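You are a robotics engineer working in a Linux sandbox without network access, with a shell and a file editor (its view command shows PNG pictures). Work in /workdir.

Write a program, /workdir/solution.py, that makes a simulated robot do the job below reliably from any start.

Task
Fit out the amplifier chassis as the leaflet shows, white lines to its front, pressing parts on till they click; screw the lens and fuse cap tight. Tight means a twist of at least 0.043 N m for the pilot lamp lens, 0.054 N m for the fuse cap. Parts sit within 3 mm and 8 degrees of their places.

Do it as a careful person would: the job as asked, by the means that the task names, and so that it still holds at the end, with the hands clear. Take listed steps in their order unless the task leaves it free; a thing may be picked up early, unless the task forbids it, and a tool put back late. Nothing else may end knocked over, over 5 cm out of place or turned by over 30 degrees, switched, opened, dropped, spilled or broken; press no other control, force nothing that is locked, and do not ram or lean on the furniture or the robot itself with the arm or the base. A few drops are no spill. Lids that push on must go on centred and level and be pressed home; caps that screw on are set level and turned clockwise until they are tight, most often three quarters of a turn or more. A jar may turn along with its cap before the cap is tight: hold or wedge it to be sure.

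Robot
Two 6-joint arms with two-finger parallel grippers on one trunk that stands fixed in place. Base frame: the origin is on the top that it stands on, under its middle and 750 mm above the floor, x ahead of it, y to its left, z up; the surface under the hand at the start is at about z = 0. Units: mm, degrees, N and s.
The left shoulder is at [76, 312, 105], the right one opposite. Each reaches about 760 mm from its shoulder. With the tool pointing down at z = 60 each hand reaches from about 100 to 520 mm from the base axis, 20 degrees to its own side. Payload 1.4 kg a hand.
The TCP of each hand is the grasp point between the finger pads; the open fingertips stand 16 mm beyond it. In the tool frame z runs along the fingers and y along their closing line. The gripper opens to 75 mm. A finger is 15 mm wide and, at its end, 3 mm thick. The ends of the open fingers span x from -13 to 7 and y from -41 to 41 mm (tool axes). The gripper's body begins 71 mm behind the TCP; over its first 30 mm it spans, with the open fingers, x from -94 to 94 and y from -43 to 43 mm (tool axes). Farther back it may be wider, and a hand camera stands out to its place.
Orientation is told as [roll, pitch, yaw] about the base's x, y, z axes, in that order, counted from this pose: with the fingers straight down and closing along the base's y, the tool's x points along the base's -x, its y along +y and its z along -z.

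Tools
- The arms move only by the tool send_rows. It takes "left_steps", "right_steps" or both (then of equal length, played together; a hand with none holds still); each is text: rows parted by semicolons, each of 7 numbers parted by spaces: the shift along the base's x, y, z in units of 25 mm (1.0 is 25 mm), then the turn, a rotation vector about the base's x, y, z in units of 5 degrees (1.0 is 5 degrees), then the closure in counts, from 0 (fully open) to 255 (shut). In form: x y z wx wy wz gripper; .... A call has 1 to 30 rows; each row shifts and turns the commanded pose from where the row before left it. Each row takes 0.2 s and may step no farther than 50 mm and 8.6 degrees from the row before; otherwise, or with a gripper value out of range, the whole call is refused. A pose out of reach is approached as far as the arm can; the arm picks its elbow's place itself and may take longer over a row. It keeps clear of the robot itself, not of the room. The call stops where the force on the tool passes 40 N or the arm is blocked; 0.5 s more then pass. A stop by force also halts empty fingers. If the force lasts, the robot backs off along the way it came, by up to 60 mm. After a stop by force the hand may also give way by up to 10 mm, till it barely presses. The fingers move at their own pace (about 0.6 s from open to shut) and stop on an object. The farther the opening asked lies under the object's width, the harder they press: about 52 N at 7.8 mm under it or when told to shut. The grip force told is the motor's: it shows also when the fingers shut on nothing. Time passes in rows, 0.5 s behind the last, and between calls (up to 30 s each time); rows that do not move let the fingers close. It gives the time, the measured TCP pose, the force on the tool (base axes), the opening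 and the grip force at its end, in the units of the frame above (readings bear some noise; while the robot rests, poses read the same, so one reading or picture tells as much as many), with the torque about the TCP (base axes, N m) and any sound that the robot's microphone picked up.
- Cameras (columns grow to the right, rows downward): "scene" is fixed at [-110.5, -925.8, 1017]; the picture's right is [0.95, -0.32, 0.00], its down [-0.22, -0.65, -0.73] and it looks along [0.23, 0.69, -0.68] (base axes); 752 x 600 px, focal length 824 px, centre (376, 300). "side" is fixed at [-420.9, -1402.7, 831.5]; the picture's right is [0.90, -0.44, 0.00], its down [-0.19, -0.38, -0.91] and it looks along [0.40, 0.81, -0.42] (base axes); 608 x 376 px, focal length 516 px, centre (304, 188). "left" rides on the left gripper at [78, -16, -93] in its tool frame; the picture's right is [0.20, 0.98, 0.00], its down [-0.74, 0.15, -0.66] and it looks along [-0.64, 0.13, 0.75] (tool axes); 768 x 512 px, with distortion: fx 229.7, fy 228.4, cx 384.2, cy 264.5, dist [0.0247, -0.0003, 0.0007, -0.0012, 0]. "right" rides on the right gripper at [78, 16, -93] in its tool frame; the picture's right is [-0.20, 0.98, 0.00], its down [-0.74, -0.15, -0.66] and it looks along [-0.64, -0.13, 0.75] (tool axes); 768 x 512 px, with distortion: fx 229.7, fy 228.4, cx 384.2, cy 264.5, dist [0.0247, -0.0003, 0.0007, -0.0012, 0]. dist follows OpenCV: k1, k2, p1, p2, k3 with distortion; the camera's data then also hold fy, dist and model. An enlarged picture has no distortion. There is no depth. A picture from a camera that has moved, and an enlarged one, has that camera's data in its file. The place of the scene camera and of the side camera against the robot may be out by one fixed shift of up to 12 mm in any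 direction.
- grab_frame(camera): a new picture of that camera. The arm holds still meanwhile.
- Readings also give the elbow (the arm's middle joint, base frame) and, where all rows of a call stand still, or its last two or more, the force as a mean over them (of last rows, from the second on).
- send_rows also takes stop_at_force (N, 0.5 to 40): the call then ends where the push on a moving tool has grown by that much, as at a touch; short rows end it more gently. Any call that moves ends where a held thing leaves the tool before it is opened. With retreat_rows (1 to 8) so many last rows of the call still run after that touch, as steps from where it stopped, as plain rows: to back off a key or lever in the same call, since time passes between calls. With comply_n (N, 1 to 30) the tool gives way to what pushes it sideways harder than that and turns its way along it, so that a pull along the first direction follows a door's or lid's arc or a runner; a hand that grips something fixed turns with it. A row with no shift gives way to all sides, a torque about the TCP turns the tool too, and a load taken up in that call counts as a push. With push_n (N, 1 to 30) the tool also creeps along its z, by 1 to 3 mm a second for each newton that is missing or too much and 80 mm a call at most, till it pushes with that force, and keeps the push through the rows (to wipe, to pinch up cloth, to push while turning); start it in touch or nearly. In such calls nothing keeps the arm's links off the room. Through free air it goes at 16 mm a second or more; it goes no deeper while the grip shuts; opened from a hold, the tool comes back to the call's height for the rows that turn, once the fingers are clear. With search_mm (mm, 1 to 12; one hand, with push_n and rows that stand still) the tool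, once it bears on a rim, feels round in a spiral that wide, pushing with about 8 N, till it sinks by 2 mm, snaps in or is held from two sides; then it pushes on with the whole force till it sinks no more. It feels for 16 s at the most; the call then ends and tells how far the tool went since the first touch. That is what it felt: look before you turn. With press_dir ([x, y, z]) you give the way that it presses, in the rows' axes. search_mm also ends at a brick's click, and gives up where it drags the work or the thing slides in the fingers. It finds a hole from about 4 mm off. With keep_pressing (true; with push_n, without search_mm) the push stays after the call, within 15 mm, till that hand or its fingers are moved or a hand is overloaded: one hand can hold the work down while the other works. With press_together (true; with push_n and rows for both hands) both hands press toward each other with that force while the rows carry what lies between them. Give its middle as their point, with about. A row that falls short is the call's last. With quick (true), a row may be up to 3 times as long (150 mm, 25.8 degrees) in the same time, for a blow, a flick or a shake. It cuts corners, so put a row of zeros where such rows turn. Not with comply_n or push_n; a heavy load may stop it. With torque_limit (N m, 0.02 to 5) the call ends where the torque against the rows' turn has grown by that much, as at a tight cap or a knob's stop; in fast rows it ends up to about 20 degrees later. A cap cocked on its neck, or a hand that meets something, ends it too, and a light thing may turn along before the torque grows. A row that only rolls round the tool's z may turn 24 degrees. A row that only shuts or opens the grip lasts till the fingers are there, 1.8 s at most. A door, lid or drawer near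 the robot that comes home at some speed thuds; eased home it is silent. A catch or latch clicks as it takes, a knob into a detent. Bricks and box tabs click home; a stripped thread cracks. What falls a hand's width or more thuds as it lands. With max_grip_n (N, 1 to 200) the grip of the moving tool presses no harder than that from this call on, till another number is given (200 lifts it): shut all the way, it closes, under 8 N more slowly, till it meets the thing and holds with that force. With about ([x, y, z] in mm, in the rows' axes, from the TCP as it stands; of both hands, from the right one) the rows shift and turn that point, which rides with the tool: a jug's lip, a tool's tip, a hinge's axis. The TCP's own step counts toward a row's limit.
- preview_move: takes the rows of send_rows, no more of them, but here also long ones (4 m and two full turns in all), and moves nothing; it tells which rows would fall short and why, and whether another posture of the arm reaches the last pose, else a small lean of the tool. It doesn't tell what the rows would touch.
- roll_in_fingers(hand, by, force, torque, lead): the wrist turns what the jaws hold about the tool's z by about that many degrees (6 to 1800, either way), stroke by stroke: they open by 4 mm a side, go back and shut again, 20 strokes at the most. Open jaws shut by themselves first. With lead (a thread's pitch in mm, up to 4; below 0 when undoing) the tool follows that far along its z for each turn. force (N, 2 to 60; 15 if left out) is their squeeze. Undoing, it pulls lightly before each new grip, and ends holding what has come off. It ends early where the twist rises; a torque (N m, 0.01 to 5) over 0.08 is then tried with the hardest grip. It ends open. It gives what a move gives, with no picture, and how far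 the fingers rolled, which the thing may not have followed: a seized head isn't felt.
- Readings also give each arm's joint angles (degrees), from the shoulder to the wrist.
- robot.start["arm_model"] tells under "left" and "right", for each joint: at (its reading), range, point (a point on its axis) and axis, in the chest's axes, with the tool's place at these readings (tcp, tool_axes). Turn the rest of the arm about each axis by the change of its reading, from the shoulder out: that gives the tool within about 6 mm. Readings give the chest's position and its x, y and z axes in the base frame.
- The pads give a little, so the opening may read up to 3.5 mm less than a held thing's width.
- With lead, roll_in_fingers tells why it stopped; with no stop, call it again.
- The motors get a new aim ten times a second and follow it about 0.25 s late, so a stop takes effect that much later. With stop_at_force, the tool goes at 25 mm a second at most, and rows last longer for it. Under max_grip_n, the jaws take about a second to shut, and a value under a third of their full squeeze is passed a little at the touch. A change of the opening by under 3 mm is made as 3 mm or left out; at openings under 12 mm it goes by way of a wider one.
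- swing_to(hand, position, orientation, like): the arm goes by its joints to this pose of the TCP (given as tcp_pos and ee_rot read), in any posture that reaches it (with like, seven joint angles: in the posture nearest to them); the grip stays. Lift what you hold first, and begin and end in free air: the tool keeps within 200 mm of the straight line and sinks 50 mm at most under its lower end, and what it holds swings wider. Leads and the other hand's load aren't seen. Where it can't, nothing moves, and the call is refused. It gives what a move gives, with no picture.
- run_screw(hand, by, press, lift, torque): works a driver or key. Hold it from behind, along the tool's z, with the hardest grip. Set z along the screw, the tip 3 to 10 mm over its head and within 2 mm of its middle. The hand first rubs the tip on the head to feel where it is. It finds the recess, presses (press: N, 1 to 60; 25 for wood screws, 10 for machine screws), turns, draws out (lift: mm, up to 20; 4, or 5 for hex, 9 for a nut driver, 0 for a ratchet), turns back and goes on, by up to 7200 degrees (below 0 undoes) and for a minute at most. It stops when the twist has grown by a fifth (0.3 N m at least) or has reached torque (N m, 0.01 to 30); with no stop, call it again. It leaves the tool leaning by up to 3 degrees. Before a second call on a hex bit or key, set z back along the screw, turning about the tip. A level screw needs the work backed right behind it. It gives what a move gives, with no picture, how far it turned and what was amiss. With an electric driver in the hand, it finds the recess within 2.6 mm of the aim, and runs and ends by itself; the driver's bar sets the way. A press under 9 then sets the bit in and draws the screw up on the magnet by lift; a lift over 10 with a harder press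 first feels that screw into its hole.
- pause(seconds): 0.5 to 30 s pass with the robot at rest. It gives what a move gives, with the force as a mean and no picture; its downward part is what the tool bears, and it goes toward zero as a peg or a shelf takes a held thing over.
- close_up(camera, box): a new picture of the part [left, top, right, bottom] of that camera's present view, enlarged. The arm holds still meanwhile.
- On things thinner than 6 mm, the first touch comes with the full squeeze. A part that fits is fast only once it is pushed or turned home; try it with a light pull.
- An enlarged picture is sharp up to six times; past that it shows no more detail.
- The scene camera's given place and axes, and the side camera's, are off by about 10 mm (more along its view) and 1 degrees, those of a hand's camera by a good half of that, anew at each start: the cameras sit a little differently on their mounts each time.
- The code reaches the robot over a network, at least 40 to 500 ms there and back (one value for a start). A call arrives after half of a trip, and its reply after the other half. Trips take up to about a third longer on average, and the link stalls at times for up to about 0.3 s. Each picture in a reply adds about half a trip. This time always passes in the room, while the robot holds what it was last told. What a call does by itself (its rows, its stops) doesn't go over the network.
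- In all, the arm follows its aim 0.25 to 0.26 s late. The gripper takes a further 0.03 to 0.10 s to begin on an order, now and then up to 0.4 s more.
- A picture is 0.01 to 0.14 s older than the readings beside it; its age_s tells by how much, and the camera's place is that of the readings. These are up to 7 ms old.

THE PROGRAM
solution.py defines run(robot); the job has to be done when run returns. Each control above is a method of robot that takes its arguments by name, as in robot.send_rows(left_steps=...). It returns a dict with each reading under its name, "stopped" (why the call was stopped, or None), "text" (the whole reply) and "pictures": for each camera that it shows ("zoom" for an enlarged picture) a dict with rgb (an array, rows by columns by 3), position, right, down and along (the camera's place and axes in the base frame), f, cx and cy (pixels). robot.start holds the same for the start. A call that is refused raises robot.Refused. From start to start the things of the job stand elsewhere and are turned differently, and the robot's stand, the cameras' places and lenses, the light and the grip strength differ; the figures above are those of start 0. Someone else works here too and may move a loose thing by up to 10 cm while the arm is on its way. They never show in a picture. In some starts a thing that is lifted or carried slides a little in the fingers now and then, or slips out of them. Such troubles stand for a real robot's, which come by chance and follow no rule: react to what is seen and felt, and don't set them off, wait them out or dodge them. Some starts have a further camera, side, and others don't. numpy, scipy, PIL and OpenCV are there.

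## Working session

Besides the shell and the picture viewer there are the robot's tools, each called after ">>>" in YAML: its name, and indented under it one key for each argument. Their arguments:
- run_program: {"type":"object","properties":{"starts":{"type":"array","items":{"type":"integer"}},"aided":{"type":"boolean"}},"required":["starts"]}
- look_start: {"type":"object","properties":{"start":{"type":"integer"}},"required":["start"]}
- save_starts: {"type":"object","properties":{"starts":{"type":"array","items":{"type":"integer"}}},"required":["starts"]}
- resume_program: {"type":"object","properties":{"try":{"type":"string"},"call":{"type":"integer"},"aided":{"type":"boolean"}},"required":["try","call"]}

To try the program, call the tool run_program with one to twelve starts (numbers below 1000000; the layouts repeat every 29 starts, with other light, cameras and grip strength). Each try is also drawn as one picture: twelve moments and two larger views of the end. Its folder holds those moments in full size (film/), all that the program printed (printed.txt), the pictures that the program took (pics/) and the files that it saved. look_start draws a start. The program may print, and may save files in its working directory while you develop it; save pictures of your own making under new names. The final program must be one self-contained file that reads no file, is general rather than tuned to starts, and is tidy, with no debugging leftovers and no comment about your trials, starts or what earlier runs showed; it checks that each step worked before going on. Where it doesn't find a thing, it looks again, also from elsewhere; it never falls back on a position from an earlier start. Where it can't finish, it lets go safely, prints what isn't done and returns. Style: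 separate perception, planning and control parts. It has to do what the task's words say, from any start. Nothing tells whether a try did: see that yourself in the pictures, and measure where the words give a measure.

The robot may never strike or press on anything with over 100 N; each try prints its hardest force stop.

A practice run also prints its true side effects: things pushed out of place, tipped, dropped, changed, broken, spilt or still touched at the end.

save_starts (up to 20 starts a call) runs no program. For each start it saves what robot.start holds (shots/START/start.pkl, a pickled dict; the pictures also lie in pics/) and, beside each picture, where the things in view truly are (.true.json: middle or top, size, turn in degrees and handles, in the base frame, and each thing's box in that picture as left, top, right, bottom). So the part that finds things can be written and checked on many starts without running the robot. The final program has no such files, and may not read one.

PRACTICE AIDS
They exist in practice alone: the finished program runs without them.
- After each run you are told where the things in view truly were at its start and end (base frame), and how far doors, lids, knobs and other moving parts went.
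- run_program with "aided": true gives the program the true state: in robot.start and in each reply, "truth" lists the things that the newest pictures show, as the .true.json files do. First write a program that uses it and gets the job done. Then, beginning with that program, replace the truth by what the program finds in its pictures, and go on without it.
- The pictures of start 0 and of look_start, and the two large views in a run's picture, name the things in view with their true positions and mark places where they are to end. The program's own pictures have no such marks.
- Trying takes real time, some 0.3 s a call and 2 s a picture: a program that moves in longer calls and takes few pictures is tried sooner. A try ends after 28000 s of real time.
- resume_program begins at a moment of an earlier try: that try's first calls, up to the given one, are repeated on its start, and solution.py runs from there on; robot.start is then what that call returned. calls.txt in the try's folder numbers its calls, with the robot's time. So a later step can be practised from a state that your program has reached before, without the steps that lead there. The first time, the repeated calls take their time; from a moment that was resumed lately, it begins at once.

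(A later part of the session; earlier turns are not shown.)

```bash
cd /workdir && cat src/g_moves.py
```

```text
# ======================================================================================
# Planning: the next move for a part. It goes to its seat if one hold suits both ends. Else it
# is stood upright where a hand can take it from above, or first laid down where that can be done.
# All costs are in the same units, of which one more move costs MOVE.
# ======================================================================================

MOVE = 12.0
ROLL = 9.0  # how far a part may roll when it is laid down
SPINS = np.arange(0, 360, 15)
TURNS = np.array([pose(rot(EZ * angle)) for angle in SPINS])
SUMS = (np.arange(len(SPINS))[:, None] + np.arange(len(SPINS))) % len(SPINS)


def grips_at(spin, lean, height, deep, aside):
    """Poses of the tool in a part's frame: it leans from the part's axis, and the axis at this
    height passes so deep beyond the TCP and so far aside from it."""
    grips = np.tile(np.eye(4), (len(spin), 1, 1))
    grips[:, :3, :3] = Rotation.from_euler("ZY", np.column_stack([spin, lean]), degrees=True).as_matrix() @ TOOL_DOWN
    grips[:, :3, 3] = np.outer(height, EZ) + np.einsum("nij,nj->ni", grips[:, :3, :3], np.column_stack([1 + 0 * deep, aside, -deep]))
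    return grips


def end_grips_at(spin, lean, height, deep, aside):
    """Like grips_at, but the fingers close along the axis, one way round or the other by the sign of lean."""
    grips = np.tile(np.eye(4), (len(spin), 1, 1))
    grips[:, :3, :3] = Rotation.from_euler("ZX", np.column_stack([spin, np.where(lean > 0, 90, -90)]), degrees=True).as_matrix()
    grips[:, :3, 3] = np.outer(height, EZ) + np.einsum("nij,nj->ni", grips[:, :3, :3], np.column_stack([1 + aside, 0 * deep, -deep]))
    return grips


class Holds:
    """Ways to hold a kind of part, short of a turn round its axis.

    For each: the tool's pose in the part's frame, how far it leans from the axis, the gap, the width
    that the fingers have to pass, and a cost, which is infinite if the pads would not bear."""

    def __init__(self, kind, grips):
        heights = np.arange(0.25, kind.length, 0.5)
        x, _, z = np.einsum("nji,nhj->inh", grips[:, :3, :3], np.outer(heights, EZ) - grips[:, None, :3, 3])
        radii, nearby = (kind.girth(heights) * ((z < 16 + spare) & (x < 7 + spare) & (x > finger_edge(z) - spare)) for spare in (0, 2.5))
        touched = (radii > radii.max(1, keepdims=True) - 0.5) & (radii > 0)
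        count = np.maximum(touched.sum(1), 1)
        deep = np.where(touched, z, 16).min(1)
        endwise = np.abs(grips[:, 2, 1]) > 0.7
        self.grips, self.gaps = grips, np.where(endwise, kind.length, 2 * radii.max(1))
        self.widths = np.where(endwise, kind.length, 2 * kind.radius)
        self.leans = np.round(np.degrees(np.arccos(np.clip(-grips[:, 2, 2], -1, 1))))
        self.costs = 60 / np.minimum(count, 50) + 5 * (self.gaps < 1.4 * kind.radius) + 4 * (2 * nearby.max(1) > self.gaps + 1)
        self.costs += (self.leans > 30) * (np.abs(touched @ heights / count - kind.length / 2) / 25 + 0.15 * np.maximum(deep - 6, 0))
        self.costs[(count < 8) | (z.min(1) < -48) | (deep > 13.2) | (np.where(touched, z, -99).max(1) < 4)] = np.inf
        self.costs[endwise] = 20 / np.maximum(np.min([7 - x, x - finger_edge(z), 16 - z], 0)[endwise, 0], 0.1)


@functools.lru_cache(maxsize=None)
def usual_grips(kind):
    rows = []
    for lean in [0] + [sign * lean for lean in (12, 25, 40, 50, 57, 66, 78, 90, 105, 120, 135) for sign in (1, -1)]:
        step = 7.0 if kind.length > 35 else 3.0 if abs(lean) > 30 else 1.5
        rows += [(0, lean, height, deep, 0) for height in np.arange(kind.length - 2, 2, -step) for deep in (11, 6.5)[:1 + (abs(lean) > 30)]]
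    grips = grips_at(*np.array(rows).T)
    return grips[np.isfinite(Holds(kind, grips).costs)]


def way_back(kind, grip):
    """How far the tool has to draw back from a grip for its fingertips to be well off the part."""
    if angle_between(grip[:3, 2], -EZ) > 30:
        return 38.0
    return kind.length - grip[2, 3] + 16 + 8


class Move:
    """An arm takes a part with the tool at grip, in the part's frame, and brings it to the pose place.

    With a stroke, the closed fingertips only roll the part, by going this far over it."""

    def __init__(self, cost, arm=None, part=None, grip=None, gap=0.0, opening=0.0, place=None, stroke=None):
        self.cost, self.arm, self.part, self.grip, self.stroke = cost, arm, part, grip, stroke
        self.gap, self.opening, self.place, self.seated = gap, opening, place, False

    def tool_at_end(self, held):
        """The tool's pose that brings the part to its place, if the part has the pose held in the tool frame."""
        R = self.place[:3, :3]
        if not (self.seated and self.part.kind.line):
            comes = (self.place @ self.grip @ held)[:3, :3]
            R = align(comes[:, 2], R[:, 2]) @ comes
        return pose(R, self.place[:3, 3]) @ inv(held)


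def cheapest(moves):
    return min(moves, key=lambda move: move.cost, default=Move(np.inf))


class Planner:
    """Plans for one part and its seat. rooms holds what each arm has to keep clear of.

    whim spreads the costs at random, so that a move that has failed need not be chosen again."""

    def __init__(self, rooms, ground, part, seat, whim, random, spare=12.0):
        self.rooms, self.ground, self.part, self.seat, self.kind = rooms, ground, part, seat, part.kind
        self.spare, self.whim, self.random = spare, whim, random
        self.holds, self.takes = Holds(part.kind, usual_grips(part.kind)), {}
        straight = np.flatnonzero(self.holds.leans <= (0 if seat.lead else 12 if seat.pressed else 25 if part.tilt < 30 else 66))
        self.fits = {arm: self._fits(arm, straight) for arm in rooms}
        self.least_fit = min(fit.min(initial=3 * MOVE) for _, fit in self.fits.values())

    def room_for_hand(self, arm, tools, width):
        """For poses of the open hand: how far the joints keep from their limits, and the hand from the room."""
        joints, room = arm.model.rough_joints(tools), self.rooms[arm]
        margin = arm.kinematics.margin(joints)
        groups = hand_groups(round(width + self.spare * (width > 0)), round(width - 1), arm.kinematics.sign_of_side)
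        clear = np.full(margin.shape, -99.0)
        clear[margin > 0] = room.least_distance(tools[margin > 0], groups, 6.0)
        T, points = tools[clear > -3], arm.kinematics.wrist_points(joints[clear > -3])
        wrist = room.distances((points @ T[:, :3, :3].transpose(0, 2, 1) + T[:, None, :3, 3]).reshape(-1, 3)).min(1).reshape(-1, 4)
        clear[clear > -3] = np.minimum(clear[clear > -3], wrist.min(1) - LINK_RADIUS - 6)
        return margin, clear

    def _strain(self, arm, tools, width, among):
        """The cost of having the open hand at each of these poses; infinite where it cannot be."""
        tools, strain = tools[among], np.full(among.shape, np.inf)
        margin, clear = self.room_for_hand(arm, tools, width)
        stretch = np.maximum(np.linalg.norm(tools[:, :2, 3] - arm.foot[:2], axis=1) - 380, 0)
        ease = 0.25 * np.maximum(13 - margin, 0) + (stretch / 60) ** 2 + np.arccos(np.clip(-tools[:, 2, 2], -1, 1))
        strain[among] = np.where((margin > 5) & (clear > 0.7), 3 / (np.abs(clear) + 0.7) - 0.45, np.inf) + ease
        return strain

    def _table(self, arm, T, chosen, rise=25.0):
        """The costs of the chosen holds (rows) at each turn (columns) on the part at a pose.

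        The hand also has to rise from there and to draw back along its fingers."""
        tools, width = T @ TURNS @ self.holds.grips[chosen, None], self.holds.widths[chosen].max(initial=0)
        back, raised = tools.copy(), tools.copy()
        back[..., 3] -= tools[..., 2] * np.array([way_back(self.kind, grip) for grip in self.holds.grips[chosen]])[:, None, None]
        raised[..., 2, 3] += rise
        margin = np.minimum(*[arm.kinematics.margin(arm.model.rough_joints(poses)) for poses in (back, raised)])
        table = self._strain(arm, tools, width, margin > 4) + 0.2 * np.maximum(9 - margin, 0)
        return table + 0.3 * self._strain(arm, back, width, np.isfinite(table)) + self.whim * self.random.random(table.shape)

    def _fits(self, arm, chosen):
        """The holds with which an arm can seat the part, and their costs."""
        seat = self.seat
        table = self._table(arm, seat.pose(seat.home), chosen, seat.clear + 7 - seat.home)
        table += (self.holds.costs + self.holds.leans / 8)[chosen, None]
        if seat.lead:
            beside = [[np.roll(np.isfinite(table), way * step, 1) for step in range(1, 17)] for way in (1, -1)]
            sweep = 15 * np.cumprod(beside, 1).sum((0, 1))
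            table += np.where(sweep < 60, np.inf, 1200 / np.maximum(sweep, 1) - 5)
        elif self.kind.pins[0] and self.kind.line:
            table += 1.5 * (np.abs(wrap(SPINS - 180)) > 50)
        best = np.argsort(table.min(1))[:10]
        best = best[np.isfinite(table[best].min(1))]
        return chosen[best], table[best]

    def _misgivings(self, arm, tools):
        """The cost of poses that are like those in which an arm has failed to get the part."""
        costs = np.zeros(tools.shape[:-2])
        for T in [T for name, T in self.part.failures if name == arm.name]:
            apart = np.linalg.norm(tools[..., :3, 3] - T[:3, 3], axis=-1) / 30
            turned_away = np.linalg.norm(tools[..., :3, :3] - T[:3, :3], axis=(-2, -1))
            costs += 5 * np.exp(-apart ** 2 - turned_away ** 2)
        return costs

    def _takes(self, arm):
        """The costs of all holds on the part where it is."""
        if arm not in self.takes:
            table = self._table(arm, self.part.T, np.arange(len(self.holds.costs))) + self.holds.costs[:, None]
            self.takes[arm] = table + self._misgivings(arm, self.part.T @ TURNS @ self.holds.grips[:, None])
        return self.takes[arm]

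    def take_only_by(self, offers):
        """Lets the part be taken by these (arm, grip, cost) alone."""
        first = len(self.holds.grips)
        self.holds = Holds(self.kind, np.array([*self.holds.grips] + [grip for _, grip, _ in offers]))
        self.takes = {arm: np.full((len(self.holds.grips), len(SPINS)), np.inf) for arm in self.rooms}
        for row, (arm, _, cost) in enumerate(offers, first):
            self.takes[arm][row, 0] = cost
        return self

    def reach_in(self, endwise):
        """For a part that none of the usual holds can get at: seeks the clearest grips between and beside them,
        or those from end to end."""
        length = self.kind.length
        grips_for, width, heights = (end_grips_at, length, [length / 2] * 2) if endwise else (grips_at, 2 * self.kind.radius, (2, length - 2))
        low, high = vec(-180, -135, heights[0], 8, -4), vec(180, 135, heights[1], 13, 4)
        offers = []
        for arm in self.rooms if width + self.spare <= OPEN else ():
            guesses = self.random.uniform(low, high, (1500 if endwise else 12000, 5))
            for step in range(7):
                grips = grips_for(*guesses.T)
                tools = self.part.T @ grips
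                margin, clear = self.room_for_hand(arm, tools, width)
                back = np.minimum(*self.room_for_hand(arm, tools @ pose(p=-30 * EZ), width)) if step else margin
                costs = -3 * np.minimum(np.minimum(clear, margin - 6), back - 3) + self._misgivings(arm, tools)
                costs += Holds(self.kind, grips).costs if step else 0
                best = np.argsort(costs)[:40 if step else 150]
                found = [(arm, grips[i], costs[i] + 18) for i in best[:6] if clear[i] > -0.5 and min(margin[i], back[i]) > 0]
                spread = self.random.normal(size=(500, 5)) * (8, 8, 4, 1.5, 1.5) * 0.7 ** step
                guesses = np.concatenate([guesses[best], np.clip(guesses[self.random.choice(best, 500)] + spread, low, high)])
            offers += found
        return self.take_only_by(offers)

    def _move(self, arm, chosen, table, T, future):
        """The best move to the pose T, or to a turn of it, with the future costs of each turn."""
        if not len(chosen):
            return Move(np.inf)
        total = self._takes(arm)[chosen, :, None] + table[:, SUMS] + future
        row, spin, turn = np.unravel_index(total.argmin(), total.shape)
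        hold = chosen[row]
        return Move(total.min(), arm, self.part, TURNS[spin] @ self.holds.grips[hold], self.holds.gaps[hold],
                    self.holds.widths[hold] + self.spare, T @ TURNS[turn])

    def _best_takes(self, arm, count):
        """The cheapest holds on the part where it is, of as many different leans as may be."""
        costs, leans = self._takes(arm).min(1), self.holds.leans
        rank = costs + 0.5 * np.sum((leans == leans[:, None]) & (costs < costs[:, None]), 1)
        best = np.argsort(rank)[:count]
        return best[np.isfinite(costs[best])]

    def to_seat(self):
        if self.part.line_hidden:
            return Move(np.inf)
        turns = np.where(SPINS == 0, 0.0, np.inf if self.kind.line else 0.0)
        move = cheapest(self._move(arm, *self.fits[arm], self.seat.pose(self.seat.home), turns) for arm in self.rooms)
        move.seated = True
        return move

    def _onward(self, spot):
        """For the part upright at a spot, at each turn: the cost of getting it to its seat from there."""
        costs = np.full(len(SPINS), self.least_fit + 2 * MOVE + norm(spot - self.seat.place) / 25)
        for arm, (chosen, fit) in self.fits.items():
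            if len(chosen):
                table = self._table(arm, pose(p=spot), chosen)
                costs = np.minimum(costs, (fit[:, :, None] + table[:, SUMS]).min((0, 1)))
        if not self.kind.line:
            return np.full(len(SPINS), MOVE + costs.min())
        return MOVE + ndimage.gaussian_filter1d(costs, 1 if self.part.line_seen else 2.5, mode="wrap")

    def _spots(self, arm, size, count, along=0 * EX):
        """Free, flat places of this radius in an arm's reach, drawn out both ways along a vector.

        The best come first, each with a cost."""
        spots = np.stack(np.meshgrid(np.arange(-170, 131, 15.0), np.arange(-500, 521, 15.0), [0.0]), -1).reshape(-1, 3)
        spots[:, 2] = self.ground.under(spots)
        ends = [0 * along, along, -along] if along.any() else [along]
        around = self.ground.under(spots[:, None] + np.array([end + (size + 4) * level(a) for end in ends for a in range(0, 360, 30)]))
        spots = spots[np.all(around == spots[:, 2:], 1) & np.isin(spots[:, 2], (0, MAT_TOP, CHASSIS_TOP))]
        out = np.linalg.norm(spots - arm.foot, axis=1)
        spots = spots[(out > 150) & (out < 480)]
        room = self.rooms[arm]
        beside = np.array([s.T[2, 3] + s.half[2] for s in room.solids]) > spots[:, 2:] + 1
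        free = np.min([np.where(beside, room.distances(spots + end + 12 * EZ), np.inf).min(1) for end in ends], 0) - size
        costs = 0.05 * np.maximum(35 - free, 0) + 1.2 * (spots[:, 2] == 0) + 4 * (spots[:, 2] == CHASSIS_TOP)
        costs += np.linalg.norm(spots - self.part.middle, axis=1) / 250 + np.linalg.norm(spots - self.seat.place, axis=1) / 400
        picked = []
        for i in np.argsort(costs)[free[np.argsort(costs)] > 9]:
            if len(picked) < count and all(norm(spots[i] - spot) > 40 for spot, _ in picked):
                picked.append((spots[i], costs[i]))
        return picked

    def upright(self):
        best = Move(np.inf)
        for arm in self.rooms:
            chosen = self._best_takes(arm, 28)
            least = self._takes(arm).min() + MOVE + self.least_fit
            for spot, cost in self._spots(arm, self.kind.radius, 50) if len(chosen) else []:
                if np.isfinite(best.cost) and cost + least > best.cost - 0.8:
                    break
                table = self._table(arm, pose(p=spot), chosen)
                if np.isfinite(table).any():
                    best = cheapest([best, self._move(arm, chosen, table, pose(p=spot), self._onward(spot) + cost)])
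        return best

    def _raisings(self, arm):
        """The holds with which an arm can best stand the part up, and the costs of that."""
        holds = self.holds
        leaning = np.flatnonzero((holds.leans >= 50) & (holds.leans <= 57))
        leaning = leaning[np.argsort(holds.costs[leaning])][:24]
        costs = [self._table(arm, pose(p=spot), leaning).min(1) + cost for spot, cost in self._spots(arm, self.kind.radius, 20)]
        costs = np.min(costs, 0, initial=2 * MOVE) + holds.costs[leaning]
        best = np.argsort(costs)[:8]
        return leaning[best], costs[best]

    def laid_down(self):
        """The best move that leaves the part lying in a new way, so that an arm can stand it up even if it rolls."""
        kind, best = self.kind, Move(np.inf)
        raisings = {arm: self._raisings(arm) for arm in self.rooms}
        for arm, angle in itertools.product(self.rooms, range(0, 360, 30)):
            chosen, along = self._best_takes(arm, 12), level(angle) * (kind.length - kind.radius) / 2
            for spot, cost in self._spots(arm, kind.radius + ROLL / 2, 12, along) if len(chosen) else []:
                T = placed(kind, spot + kind.radius * EZ, along, EZ).T
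                if any(pose_gap(T, was)[0] < 30 and angle_between(along, was[:3, 2]) < 25 for was in self.part.history + [self.part.T]):
                    continue
                move = self._move(arm, chosen, self._table(arm, T, chosen), T, 2.5 * MOVE + cost)
                if move.cost < best.cost - 2:
                    rolled = [shifted(T, aside * level(angle + 90)) for aside in (-ROLL, ROLL)]
                    move.cost += min([2 * MOVE] + [max((self._table(raiser, at, holds).min(1) + costs).min() for at in rolled)
                                                   for raiser, (holds, costs) in raisings.items()])
                    best = cheapest([best, move])
        return best

    def rolled_aside(self):
        """The best stroke that rolls a lying part away from what it lies against."""
        part, best, height = self.part, Move(np.inf), 0.55 * self.kind.length
        radius, line = float(self.kind.girth(height)), np.linspace(part.at(5), part.at(self.kind.length - 5), 7)
        tips = np.array([(x, y, 16.0) for x in (-8, 7) for y in (-3, 3)]) @ LOOKING_TURNS.transpose(0, 2, 1)
        bearing = tips[..., 2:] < tips[..., 2:].min(1, keepdims=True) + 0.5
        tools = np.array([pose(R, part.at(height) + radius * EZ - tip) for R, tip in zip(LOOKING_TURNS, (tips * bearing).sum(1) / bearing.sum(1))])
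        for (arm, room), way in itertools.product(self.rooms.items(), (1, -1)) if part.tilt > 70 and part.rolls < 4 else ():
            push = way * unit(cross(EZ, part.axis))
            beside = np.array([s.T[2, 3] + s.half[2] for s in room.solids]) > part.middle[2] - radius / 2
            before, after = (room.distances(line + far * push)[:, beside].min() for far in (0, radius))
            stroke = push * (1.2 * radius + 12)
            costs = self._misgivings(arm, tools) + self.whim * self.random.random(len(tools)) + before - after
            for step in (0 * EZ, stroke, 38 * EZ) if after > before + 3 else ():
                costs += self._strain(arm, pose(p=step) @ tools, 0, np.isfinite(costs))
            if after > before + 3 and costs.min() < best.cost:
                best = Move(costs.min(), arm, part, inv(part.T) @ tools[costs.argmin()], place=shifted(part.T, stroke / 2), stroke=stroke)
        return best


def next_move(planners, steps=(Planner.to_seat, Planner.upright, Planner.laid_down)):
    """The best move of the first sort that any of these planners finds."""
    for step in steps:
        move = cheapest(step(planner) for planner in planners)
        if np.isfinite(move.cost):
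            return move
    return None
```

```bash
cd /workdir && cat src/h_arm.py src/f_paths.py
```

```text
# ======================================================================================
# Control: one arm. Its joints are soft, so it is told poses through its model, and presses
# by aiming beyond what it touches.
# ======================================================================================


class Setback(Exception):
    """A step did not go as it should."""


class GiveUp(Exception):
    """The job cannot go on."""


def closure_for(gap):
    return int(np.clip(round(255 * (1 - gap / OPEN)), 0, 255))


class Arm:
    BENCH_GUESS = vec(260.0, 120.0, 0.0)

    def __init__(self, robot, name):
        self.robot, self.name = robot, name
        self.kinematics = Kinematics(robot.start["arm_model"][name], robot.start["chest position"])
        self.model = ArmModel(self.kinematics, self.BENCH_GUESS)
        self.rest_posture = vec(50.0 * self.kinematics.sign_of_side, -28.0, 108.0, 80.0, 0.0, 0.0)
        self.closure, self.play, self.q, self.clicked = 0, 0.0, None, False
        self.part, self.held, self.held_gap = None, None, 0.0
        self._note(robot.start)
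        self.aim = self.read

    def _note(self, reply):
        self.reply = reply
        self.read = pose_from_reading(reply[f"{self.name}_tcp_pos"], reply[f"{self.name}_ee_rot"])
        q = self.kinematics.inverse(self.read)
        self._note_swing(self.kinematics.from_reading(reply[f"{self.name}_joint angles"]) if np.isnan(q).any() else q)
        self.gap = reply[f"{self.name}_finger_gap"]
        self.clicked |= bool(re.search(r"heard:.*(snap|click)", reply["text"]))
        if self.part:
            self.part.T = self.tool @ self.held

    def _note_swing(self, q):
        if self.q is not None:
            self.play = float(np.clip(self.play + (q[0] - self.q[0]) / 0.15, -1, 1))
        self.q = q

    @property
    def tool(self):
        """Where the tool truly is."""
        return self.model.tool(self.q, self.play)

    @property
    def aimed(self):
        """Where the tool would truly be if it touched nothing."""
        q = self.kinematics.inverse(self.aim)
        return self.tool if np.isnan(q).any() else self.model.tool(q, self.play)

    @property
    def foot(self):
        return self.model.on_bench(self.kinematics.base * (1, 1, 0))

    @property
    def load(self):
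        """The held part as balls in the tool frame."""
        return Part(self.part.kind, self.held).balls() if self.part else None

    def solids(self, q=None):
        """The arm as an obstacle for the other one, with the room that the robot keeps round it."""
        (shoulder, elbow, wrist, root), T = self.model.chain(self.q if q is None else q)
        return [post(shoulder + 60 * EZ, 85), rod(shoulder, elbow, 80), rod(elbow, wrist, 80), rod(wrist, root, 80),
                Solid(T @ pose(p=(5, 0, -110)), (140, 100, 90)), Solid(T @ pose(p=(-35, 0, -12)), (75, 80, 48))]

    def stand_solids(self):
        """The arm's own foot, and the mast that stands between the arms."""
        x, y, _ = self.foot
        mast = self.model.on_bench(vec(-20, 0, 0)) * (1, 1, 0)
        return [block((x - 52, x + 52, y - 118, y + 118), 35.0), post(vec(x, y, 130), 58), post(mast + 700 * EZ, 86)]

    def reaches(self, T, margin=-2.0):
        return self.kinematics.margin(self.model.joints(T, self.play)) > margin

    def posture(self, T):
        if not self.reaches(T):
            raise Setback(f"a pose is out of the {self.name} arm's reach")
        return self.model.joints(T, self.play)

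    def _row(self, A, B):
        step = np.concatenate([(B[:3, 3] - A[:3, 3]) / 25.0, rotvec(B[:3, :3] @ A[:3, :3].T) / 5.0])
        return " ".join(f"{v:.4f}" for v in step) + f" {self.closure}"

    def _send(self, aims, **options):
        """Steps through these aims, given as the motors read them; gives why it has not got there, if so."""
        for first in range(0, len(aims), 30):
            poses = [self.aim] + aims[first:first + 30]
            rows = "; ".join(self._row(A, B) for A, B in zip(poses, poses[1:]))
            try:
                self._note(self.robot.send_rows(**{f"{self.name}_steps": rows}, **options))
            except self.robot.Refused as refusal:
                raise Setback(f"a move was refused: {refusal}")
            stopped = self.reply["stopped"]
            self.aim = self.read if stopped else poses[-1]
            if self.part and (stopped or self.gap < 0.5 * self.held_gap):
                self._note(self.robot.pause(seconds=0.5))
                if self.gap < 0.5 * self.held_gap:
                    raise Setback(f"the {self.part.kind.name} has left the fingers")
            if stopped or "out of reach" in self.reply["text"]:
                return stopped or "a pose is out of its reach"
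        return None

    def _send_all(self, aims, **options):
        stopped = self._send(aims, **options)
        if stopped:
            raise Setback(f"the {self.name} arm was stopped: {stopped}")

    def follow(self, path, stride=42.0):
        """Goes through a path of postures in free air, slowing down at its corners."""
        aims, self.aim = [], self.read
        for a, b in zip(path, path[1:]):
            fine = [self.kinematics.forward(q) for q in np.linspace(a, b, 17)]
            gaps = np.array([pose_gap(A, B) for A, B in zip(fine, fine[1:])]).max(0) * 16
            count = math.ceil(max(gaps[0] / stride, gaps[1] / 8.2, 0.01))
            pace = np.concatenate([[0.35], np.ones(count - 1), [0.45, 0.2]])
            aims += [self.kinematics.forward(a + (b - a) * share) for share in np.cumsum(pace) / pace.sum()]
            self._note_swing(b)
        self._send_all(aims)
        if pose_gap(self.read, self.aim)[0] > 22:
            raise Setback(f"the {self.name} arm is held up")

    def _pressing(self, q, force):
        """The joints to aim for, so that the held part's foot, stopped at a posture, presses straight down."""
        return np.clip(self.kinematics.pressing(q, self.held[:3, 3], force), self.kinematics.low + 1, self.kinematics.high - 1)

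    def _aims(self, poses, stride, force=0.0):
        """The aims along straight lines through true poses, at most a stride apart."""
        aims = [self.aim]
        for q in map(self.posture, poses):
            A, B = aims[-1], self.kinematics.forward(self._pressing(q, force) if force else q)
            distance, angle = pose_gap(A, B)
            count = math.ceil(max(distance / stride, angle / 8.4, 0.01))
            aims += [blend(A, B, (i + 1) / count) for i in range(count)]
        return aims[1:]

    def glide(self, *poses, stride=8.0):
        self._send_all(self._aims(poses, stride))

    def rub(self, poses, force):
        """Draws the held part's foot over a surface with this force, and ends bearing on it a little harder."""
        self._send_all(self._aims(poses, 9.0, force) + [self.kinematics.forward(self._pressing(self.posture(poses[-1]), 5.0))])

    def close_in(self, T, last=8.0):
        """Goes straight to a pose, and makes up for its lag before the last stretch; gives whether nothing held it up."""
        near = blend(T, self.tool, min(last / (pose_gap(T, self.tool)[0] + 1e-6), 0.6))
        for goal, within in ((near, 12.0), (T, 4.0)):
            self.aim = self.read
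            self.glide(goal)
            if pose_gap(self.tool, goal)[0] > within:
                return False
        return True

    def twist(self, poses, torque):
        """Turns through true poses; gives whether this much torque has stopped it."""
        stopped = self._send(self._aims(poses, 12.0), torque_limit=torque)
        if stopped and "torque" not in stopped:
            raise Setback(f"the {self.name} arm was stopped: {stopped}")
        return bool(stopped)

    def settle(self, T, within=0.8, tries=3):
        """Corrects what the soft joints leave over; only for use in free air."""
        for _ in range(tries):
            if max(pose_gap(self.tool, T)) < within:
                break
            self.aim = self.read
            self.glide(T, stride=6.0)

    def press(self, q, force):
        """Presses the held part's foot straight down on what has stopped it at a posture; False if it is cut short."""
        start = self.kinematics.inverse(self.aim)
        goal = self._pressing(q, force)
        count = math.ceil(np.abs(goal - start).max() / 0.8 + 0.01)
        return not self._send([self.kinematics.forward(step) for step in np.linspace(start, goal, count + 1)[1:]])

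    def set_gap(self, gap, force=200):
        self.closure = closure_for(gap)
        self._send([self.aim], max_grip_n=force)

    def grip(self, part, force):
        """Closes the fingers on a part, which comes to lie midway between them."""
        self.set_gap(0, force)
        held = Part(part.kind, inv(self.tool) @ part.T)
        if abs(held.axis[1]) > 0.7:
            touch, R = held.middle, align(held.axis, held.axis * EY)
        else:
            touch, R = held.at((10 * EZ - held.at(0)) @ held.axis), align(held.axis, held.axis * (1, 0, 1))
        self.held = pose(R @ held.T[:3, :3], touch * (1, 0, 1) + R @ (held.at(0) - touch))
        self.part, self.held_gap = part, self.gap

    def release(self, gap, gently=False):
        """Opens the fingers; gently, they first let the part come to rest between them."""
        self.part = None
        if gently:
            self.set_gap(self.gap + 4.5)
        self.set_gap(gap)

    def picture(self, box=None):
        """A picture from the hand's camera, or an enlarged part of it, with the lens's true pose."""
        if box is None:
            reply = self.robot.grab_frame(camera=self.name)
        else:
            reply = self.robot.close_up(camera=self.name, box=[int(round(b)) for b in box])
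        view = View(reply["pictures"]["zoom" if box is not None else self.name])
        view.shot = Shot(self.q, self.play, inv(self.read) @ view.T)
        view.past_fingers = view.shot.lens[:3, :3].T @ vec(1.0, 0.0, 0.62)
        view.T, view.gap = self.model.camera(view.shot), self.gap
        return view


# ======================================================================================
# Planning: the arm's shape, clear paths and places to look from
# ======================================================================================

OPEN = 75.0
LINK_RADIUS = 41.0


def finger_edge(z):
    """The x of a finger's sloping edge; its straight edge is at x = 7 and its tip at z = 16."""
    return np.interp(z, (-50, -40, -20, 0, 8, 16), (-95, -68, -44, -24, -13, -8))


@functools.lru_cache(maxsize=None)
def hand_balls(gap, side):
    """Balls (x, y, z, radius in the tool frame) that fill the fingers, the gripper and its camera."""
    balls = []
    for z in (15.5, 10, 4, -3, -11, -20, -30, -41, -53):
        r = np.interp(z, (-55, -30, -10, 0, 7, 16), (22, 13, 8, 5.5, 4.4, 3)) / 2
        far = finger_edge(z)
        for x in np.linspace(7 - r, far + r, 1 + math.ceil((7 - far - 2 * r) / max(5, 1.6 * r))):
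            balls += [(x, s * (gap / 2 + r), z, r) for s in (1, -1)]
    wide = max(45, gap / 2 + 25) - 12
    balls += [(x, y, -77, 12.5) for x in np.linspace(-83, -5, 5) for y in np.linspace(-wide, wide, 6)]
    balls += [(-44, 0, z, 31) for z in (-105, -130, -155, -178)]
    balls += [(-15 + 93 * t, -16 * side * t, -118, 10) for t in np.linspace(0, 1, 7)]
    return np.array(balls + [(88, -16 * side, -103, 20)], float)


@functools.lru_cache(maxsize=None)
def hand_groups(gap, closed_gap, side):
    """The hand's balls and its closed fingertips in groups of neighbours.

    The balls are made the larger the farther they are from the fingertips."""
    closed = hand_balls(closed_gap, side)
    balls = np.concatenate([hand_balls(gap, side), closed[closed[:, 2] > 0]])
    balls[:, 3] += 0.03 * np.maximum(np.hypot(balls[:, 0], balls[:, 2] - 8) - 15, 0)
    groups = [balls]
    while len(groups) < 16:
        group = groups.pop(int(np.argmax([np.ptp(g[:, :3], axis=0).max() * len(g) ** 0.5 for g in groups])))
        along = group[:, np.ptp(group[:, :3], axis=0).argmax()]
        groups += [group[along <= along.mean()], group[along > along.mean()]]
    return np.array([np.resize(group, (max(map(len, groups)), 4)) for group in groups])


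class Clearance:
    """How far an arm, with its fingers at a gap and a load (balls in the tool frame), keeps from a room."""

    LEVERS = np.radians(vec(430, 430, 380, 260, 190, 110))

    def __init__(self, model, room, gap, load=None):
        self.model, self.room = model, room
        self.balls = hand_balls(round(gap), model.kinematics.sign_of_side)
        if load is not None:
            self.balls = np.concatenate([self.balls, load])

    def of_hand(self, T):
        return float((self.room.distances(apply(T, self.balls[:, :3])).min(1) - self.balls[:, 3]).min())

    def of_arm(self, q):
        (shoulder, elbow, wrist, root), T = self.model.chain(q)
        links = np.concatenate([np.linspace(elbow, wrist, 6, endpoint=False), apply(T, self.model.kinematics.wrist_points(q))])
        clear = self.room.distances(np.concatenate([apply(T, self.balls[:, :3]), links])).min(1)
        clear -= np.concatenate([self.balls[:, 3], np.full(len(links), LINK_RADIUS)])
        return float(min(clear.min(), 3.5 * self.model.kinematics.folding_margin(q), (root - shoulder) @ level(q[0]) - 45))

    def travel(self, a, b):
        """About the farthest that any point of the hand goes between two postures."""
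        return norm((b - a) * self.LEVERS)


def plan_path(clearance, start, goal, margin=16.0):
    """Postures from start to goal, clear of the room between each and the next; None if none are found.

    Close to either end the path may come as near to things as that end does."""
    ends = [(q, min(clearance.of_arm(q) - 1.0, margin)) for q in (start, goal)]

    def spare(q):
        wanted = min([margin] + [clear + 0.2 * clearance.travel(q, end) for end, clear in ends])
        return clearance.of_arm(q) - wanted

    def reach(a, b):
        """How much of the way from a to b is free."""
        length, done = clearance.travel(a, b), 0.0
        room = spare(a)
        while done < length:
            ahead = min(length, done + max(7.0, 0.8 * room))
            room = spare(a + (b - a) * ahead / length)
            if room < 0:
                return done / length
            done = ahead
        return 1.0

    if reach(start, goal) == 1.0:
        return [start, goal]
    random = np.random.default_rng(0)
    kinematics = clearance.model.kinematics
    low = np.maximum(np.minimum(start, goal) - (25, 35, 45, 50, 30, 50), kinematics.low + 5)
    high = np.minimum(np.maximum(start, goal) + (25, 12, 20, 20, 30, 50), kinematics.high - 5)
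    trees = [[[start]], [[goal]]]
    ceiling = max(kinematics.forward(start)[2, 3], kinematics.forward(goal)[2, 3], 140.0) + 40
    for attempt in range(500):
        target, tips = min(random.uniform(low, high, (8, 6)), key=lambda q: max(kinematics.forward(q)[2, 3], ceiling + attempt / 2)), []
        for tree in trees[::1 if attempt % 2 else -1]:
            branch = min(tree, key=lambda path: clearance.travel(path[-1], target))
            share = reach(branch[-1], target)
            if share == 0:
                break
            target = branch[-1] + (target - branch[-1]) * (share if share == 1 else 0.85 * share)
            tree.append(branch + [target])
            tips.append(share)
        if len(tips) == 2 and tips[1] == 1.0:
            return shorten(trees[0][-1] + trees[1][-1][-2::-1], clearance, reach, random)
    return None


def shorten(path, clearance, reach, random):
    """Drops corners of a path and draws the others in, as far as it stays clear."""
    for attempt in range(12):
        i = 1
        while i < len(path) - 1:
            before, corner, after = path[i - 1:i + 2]
            if attempt % 4 == 0 and reach(before, after) == 1.0:
                del path[i]
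                continue
            middle = before + (after - before) * random.uniform(0.2, 0.8)
            drawn = corner + (middle - corner) * random.uniform(0.0, 0.7, 6)
            if reach(before, drawn) == 1.0 and reach(drawn, after) == 1.0:
                path[i] = drawn
            i += 1
    return path


def way_clear(clearance, q):
    """Where the tool gets farthest from things by a short straight move, without first coming nearer to them."""
    model, kinematics = clearance.model, clearance.model.kinematics
    tool, start = model.tool(q), clearance.of_arm(q)
    best, merit = tool, min(start, 18.0)
    for main in (-tool[:3, 2], EZ):
        for way in [main] + [unit(main + aside * level(a)) for aside in (0.35, 1.0, 4.0) for a in range(0, 360, 45)]:
            for far in range(5, 76, 5):
                T = shifted(tool, far * way)
                posture = model.joints(T)
                if kinematics.margin(posture) < min(kinematics.margin(q), 1.0) or clearance.of_arm(posture) < min(start, 4.0) - 1.2:
                    break
                worth = min(clearance.of_arm(posture), 18.0) - far / 40 - 2 * norm(way - main)
                best, merit = max((best, merit), (T, worth), key=lambda option: option[1])
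    return best


def way_out(clearance, tool, part, rise=25.0):
    """The tool's poses that lift a part it has just gripped, drawing it out sideways first if that is clearer."""
    if part.tilt < 60:
        return [shifted(tool, rise * part.axis)]

    def squeeze(aside):
        steps = [aside * share for share in (0.3, 0.6, 1)] + [aside + rise * share * EZ for share in (0.2, 0.5, 1)]
        return sum(max(0.0, 1.5 - clearance.of_hand(shifted(tool, step))) for step in steps) + norm(aside) / 20

    aside = min([0 * EZ] + [far * level(a) + 0.5 * EZ for far in (5, 12, 25, 38, 50) for a in range(0, 360, 30)], key=squeeze)
    return [shifted(tool, aside), shifted(tool, aside + rise * EZ)]


def tool_turns(tilts, yaw_step):
    """Orientations of the tool: pointing down or leaning by these angles, at every heading."""
    leans = [rot(level(a) * tilt) for tilt in tilts for a in range(0, 360, 45 if tilt else 360)]
    return np.array([lean @ rot(EZ * yaw) @ TOOL_DOWN for lean in leans for yaw in range(0, 360, yaw_step)])


LOOKING_TURNS = tool_turns((0, 10, 20, 30, 42), 15)


def viewpoint(clearance, now, eye, target, margin=22.0, heading_wanted=None):
    """A clear posture, close to the present one, with the camera at eye and the target well in its picture."""
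    model = clearance.model
    lens = vec(CAMERA_AT[0], -16 * model.kinematics.sign_of_side, CAMERA_AT[2])
    way = unit(target - eye) @ LOOKING_TURNS
    down = np.degrees(np.arctan2(-way[:, 0], way[:, 2]))
    across = np.degrees(np.arcsin(way[:, 1]))
    off_centre = np.hypot((down - 14) / 9, across / 22)
    poses = np.array([pose(R, eye - R @ lens) for R in LOOKING_TURNS[off_centre < 1]]).reshape(-1, 4, 4)
    postures = model.rough_joints(poses)
    cost = np.linalg.norm((postures - now) * clearance.LEVERS, axis=1) + 110 * off_centre[off_centre < 1]
    if heading_wanted is not None:
        cost += 8 * np.abs(wrap(np.degrees(np.arctan2(-poses[:, 1, 0], -poses[:, 0, 0])) - heading_wanted))
    reached = model.kinematics.margin(postures) > 5
    return next((q for q in postures[reached][np.argsort(cost[reached])][:40] if clearance.of_arm(q) > margin), None)
```

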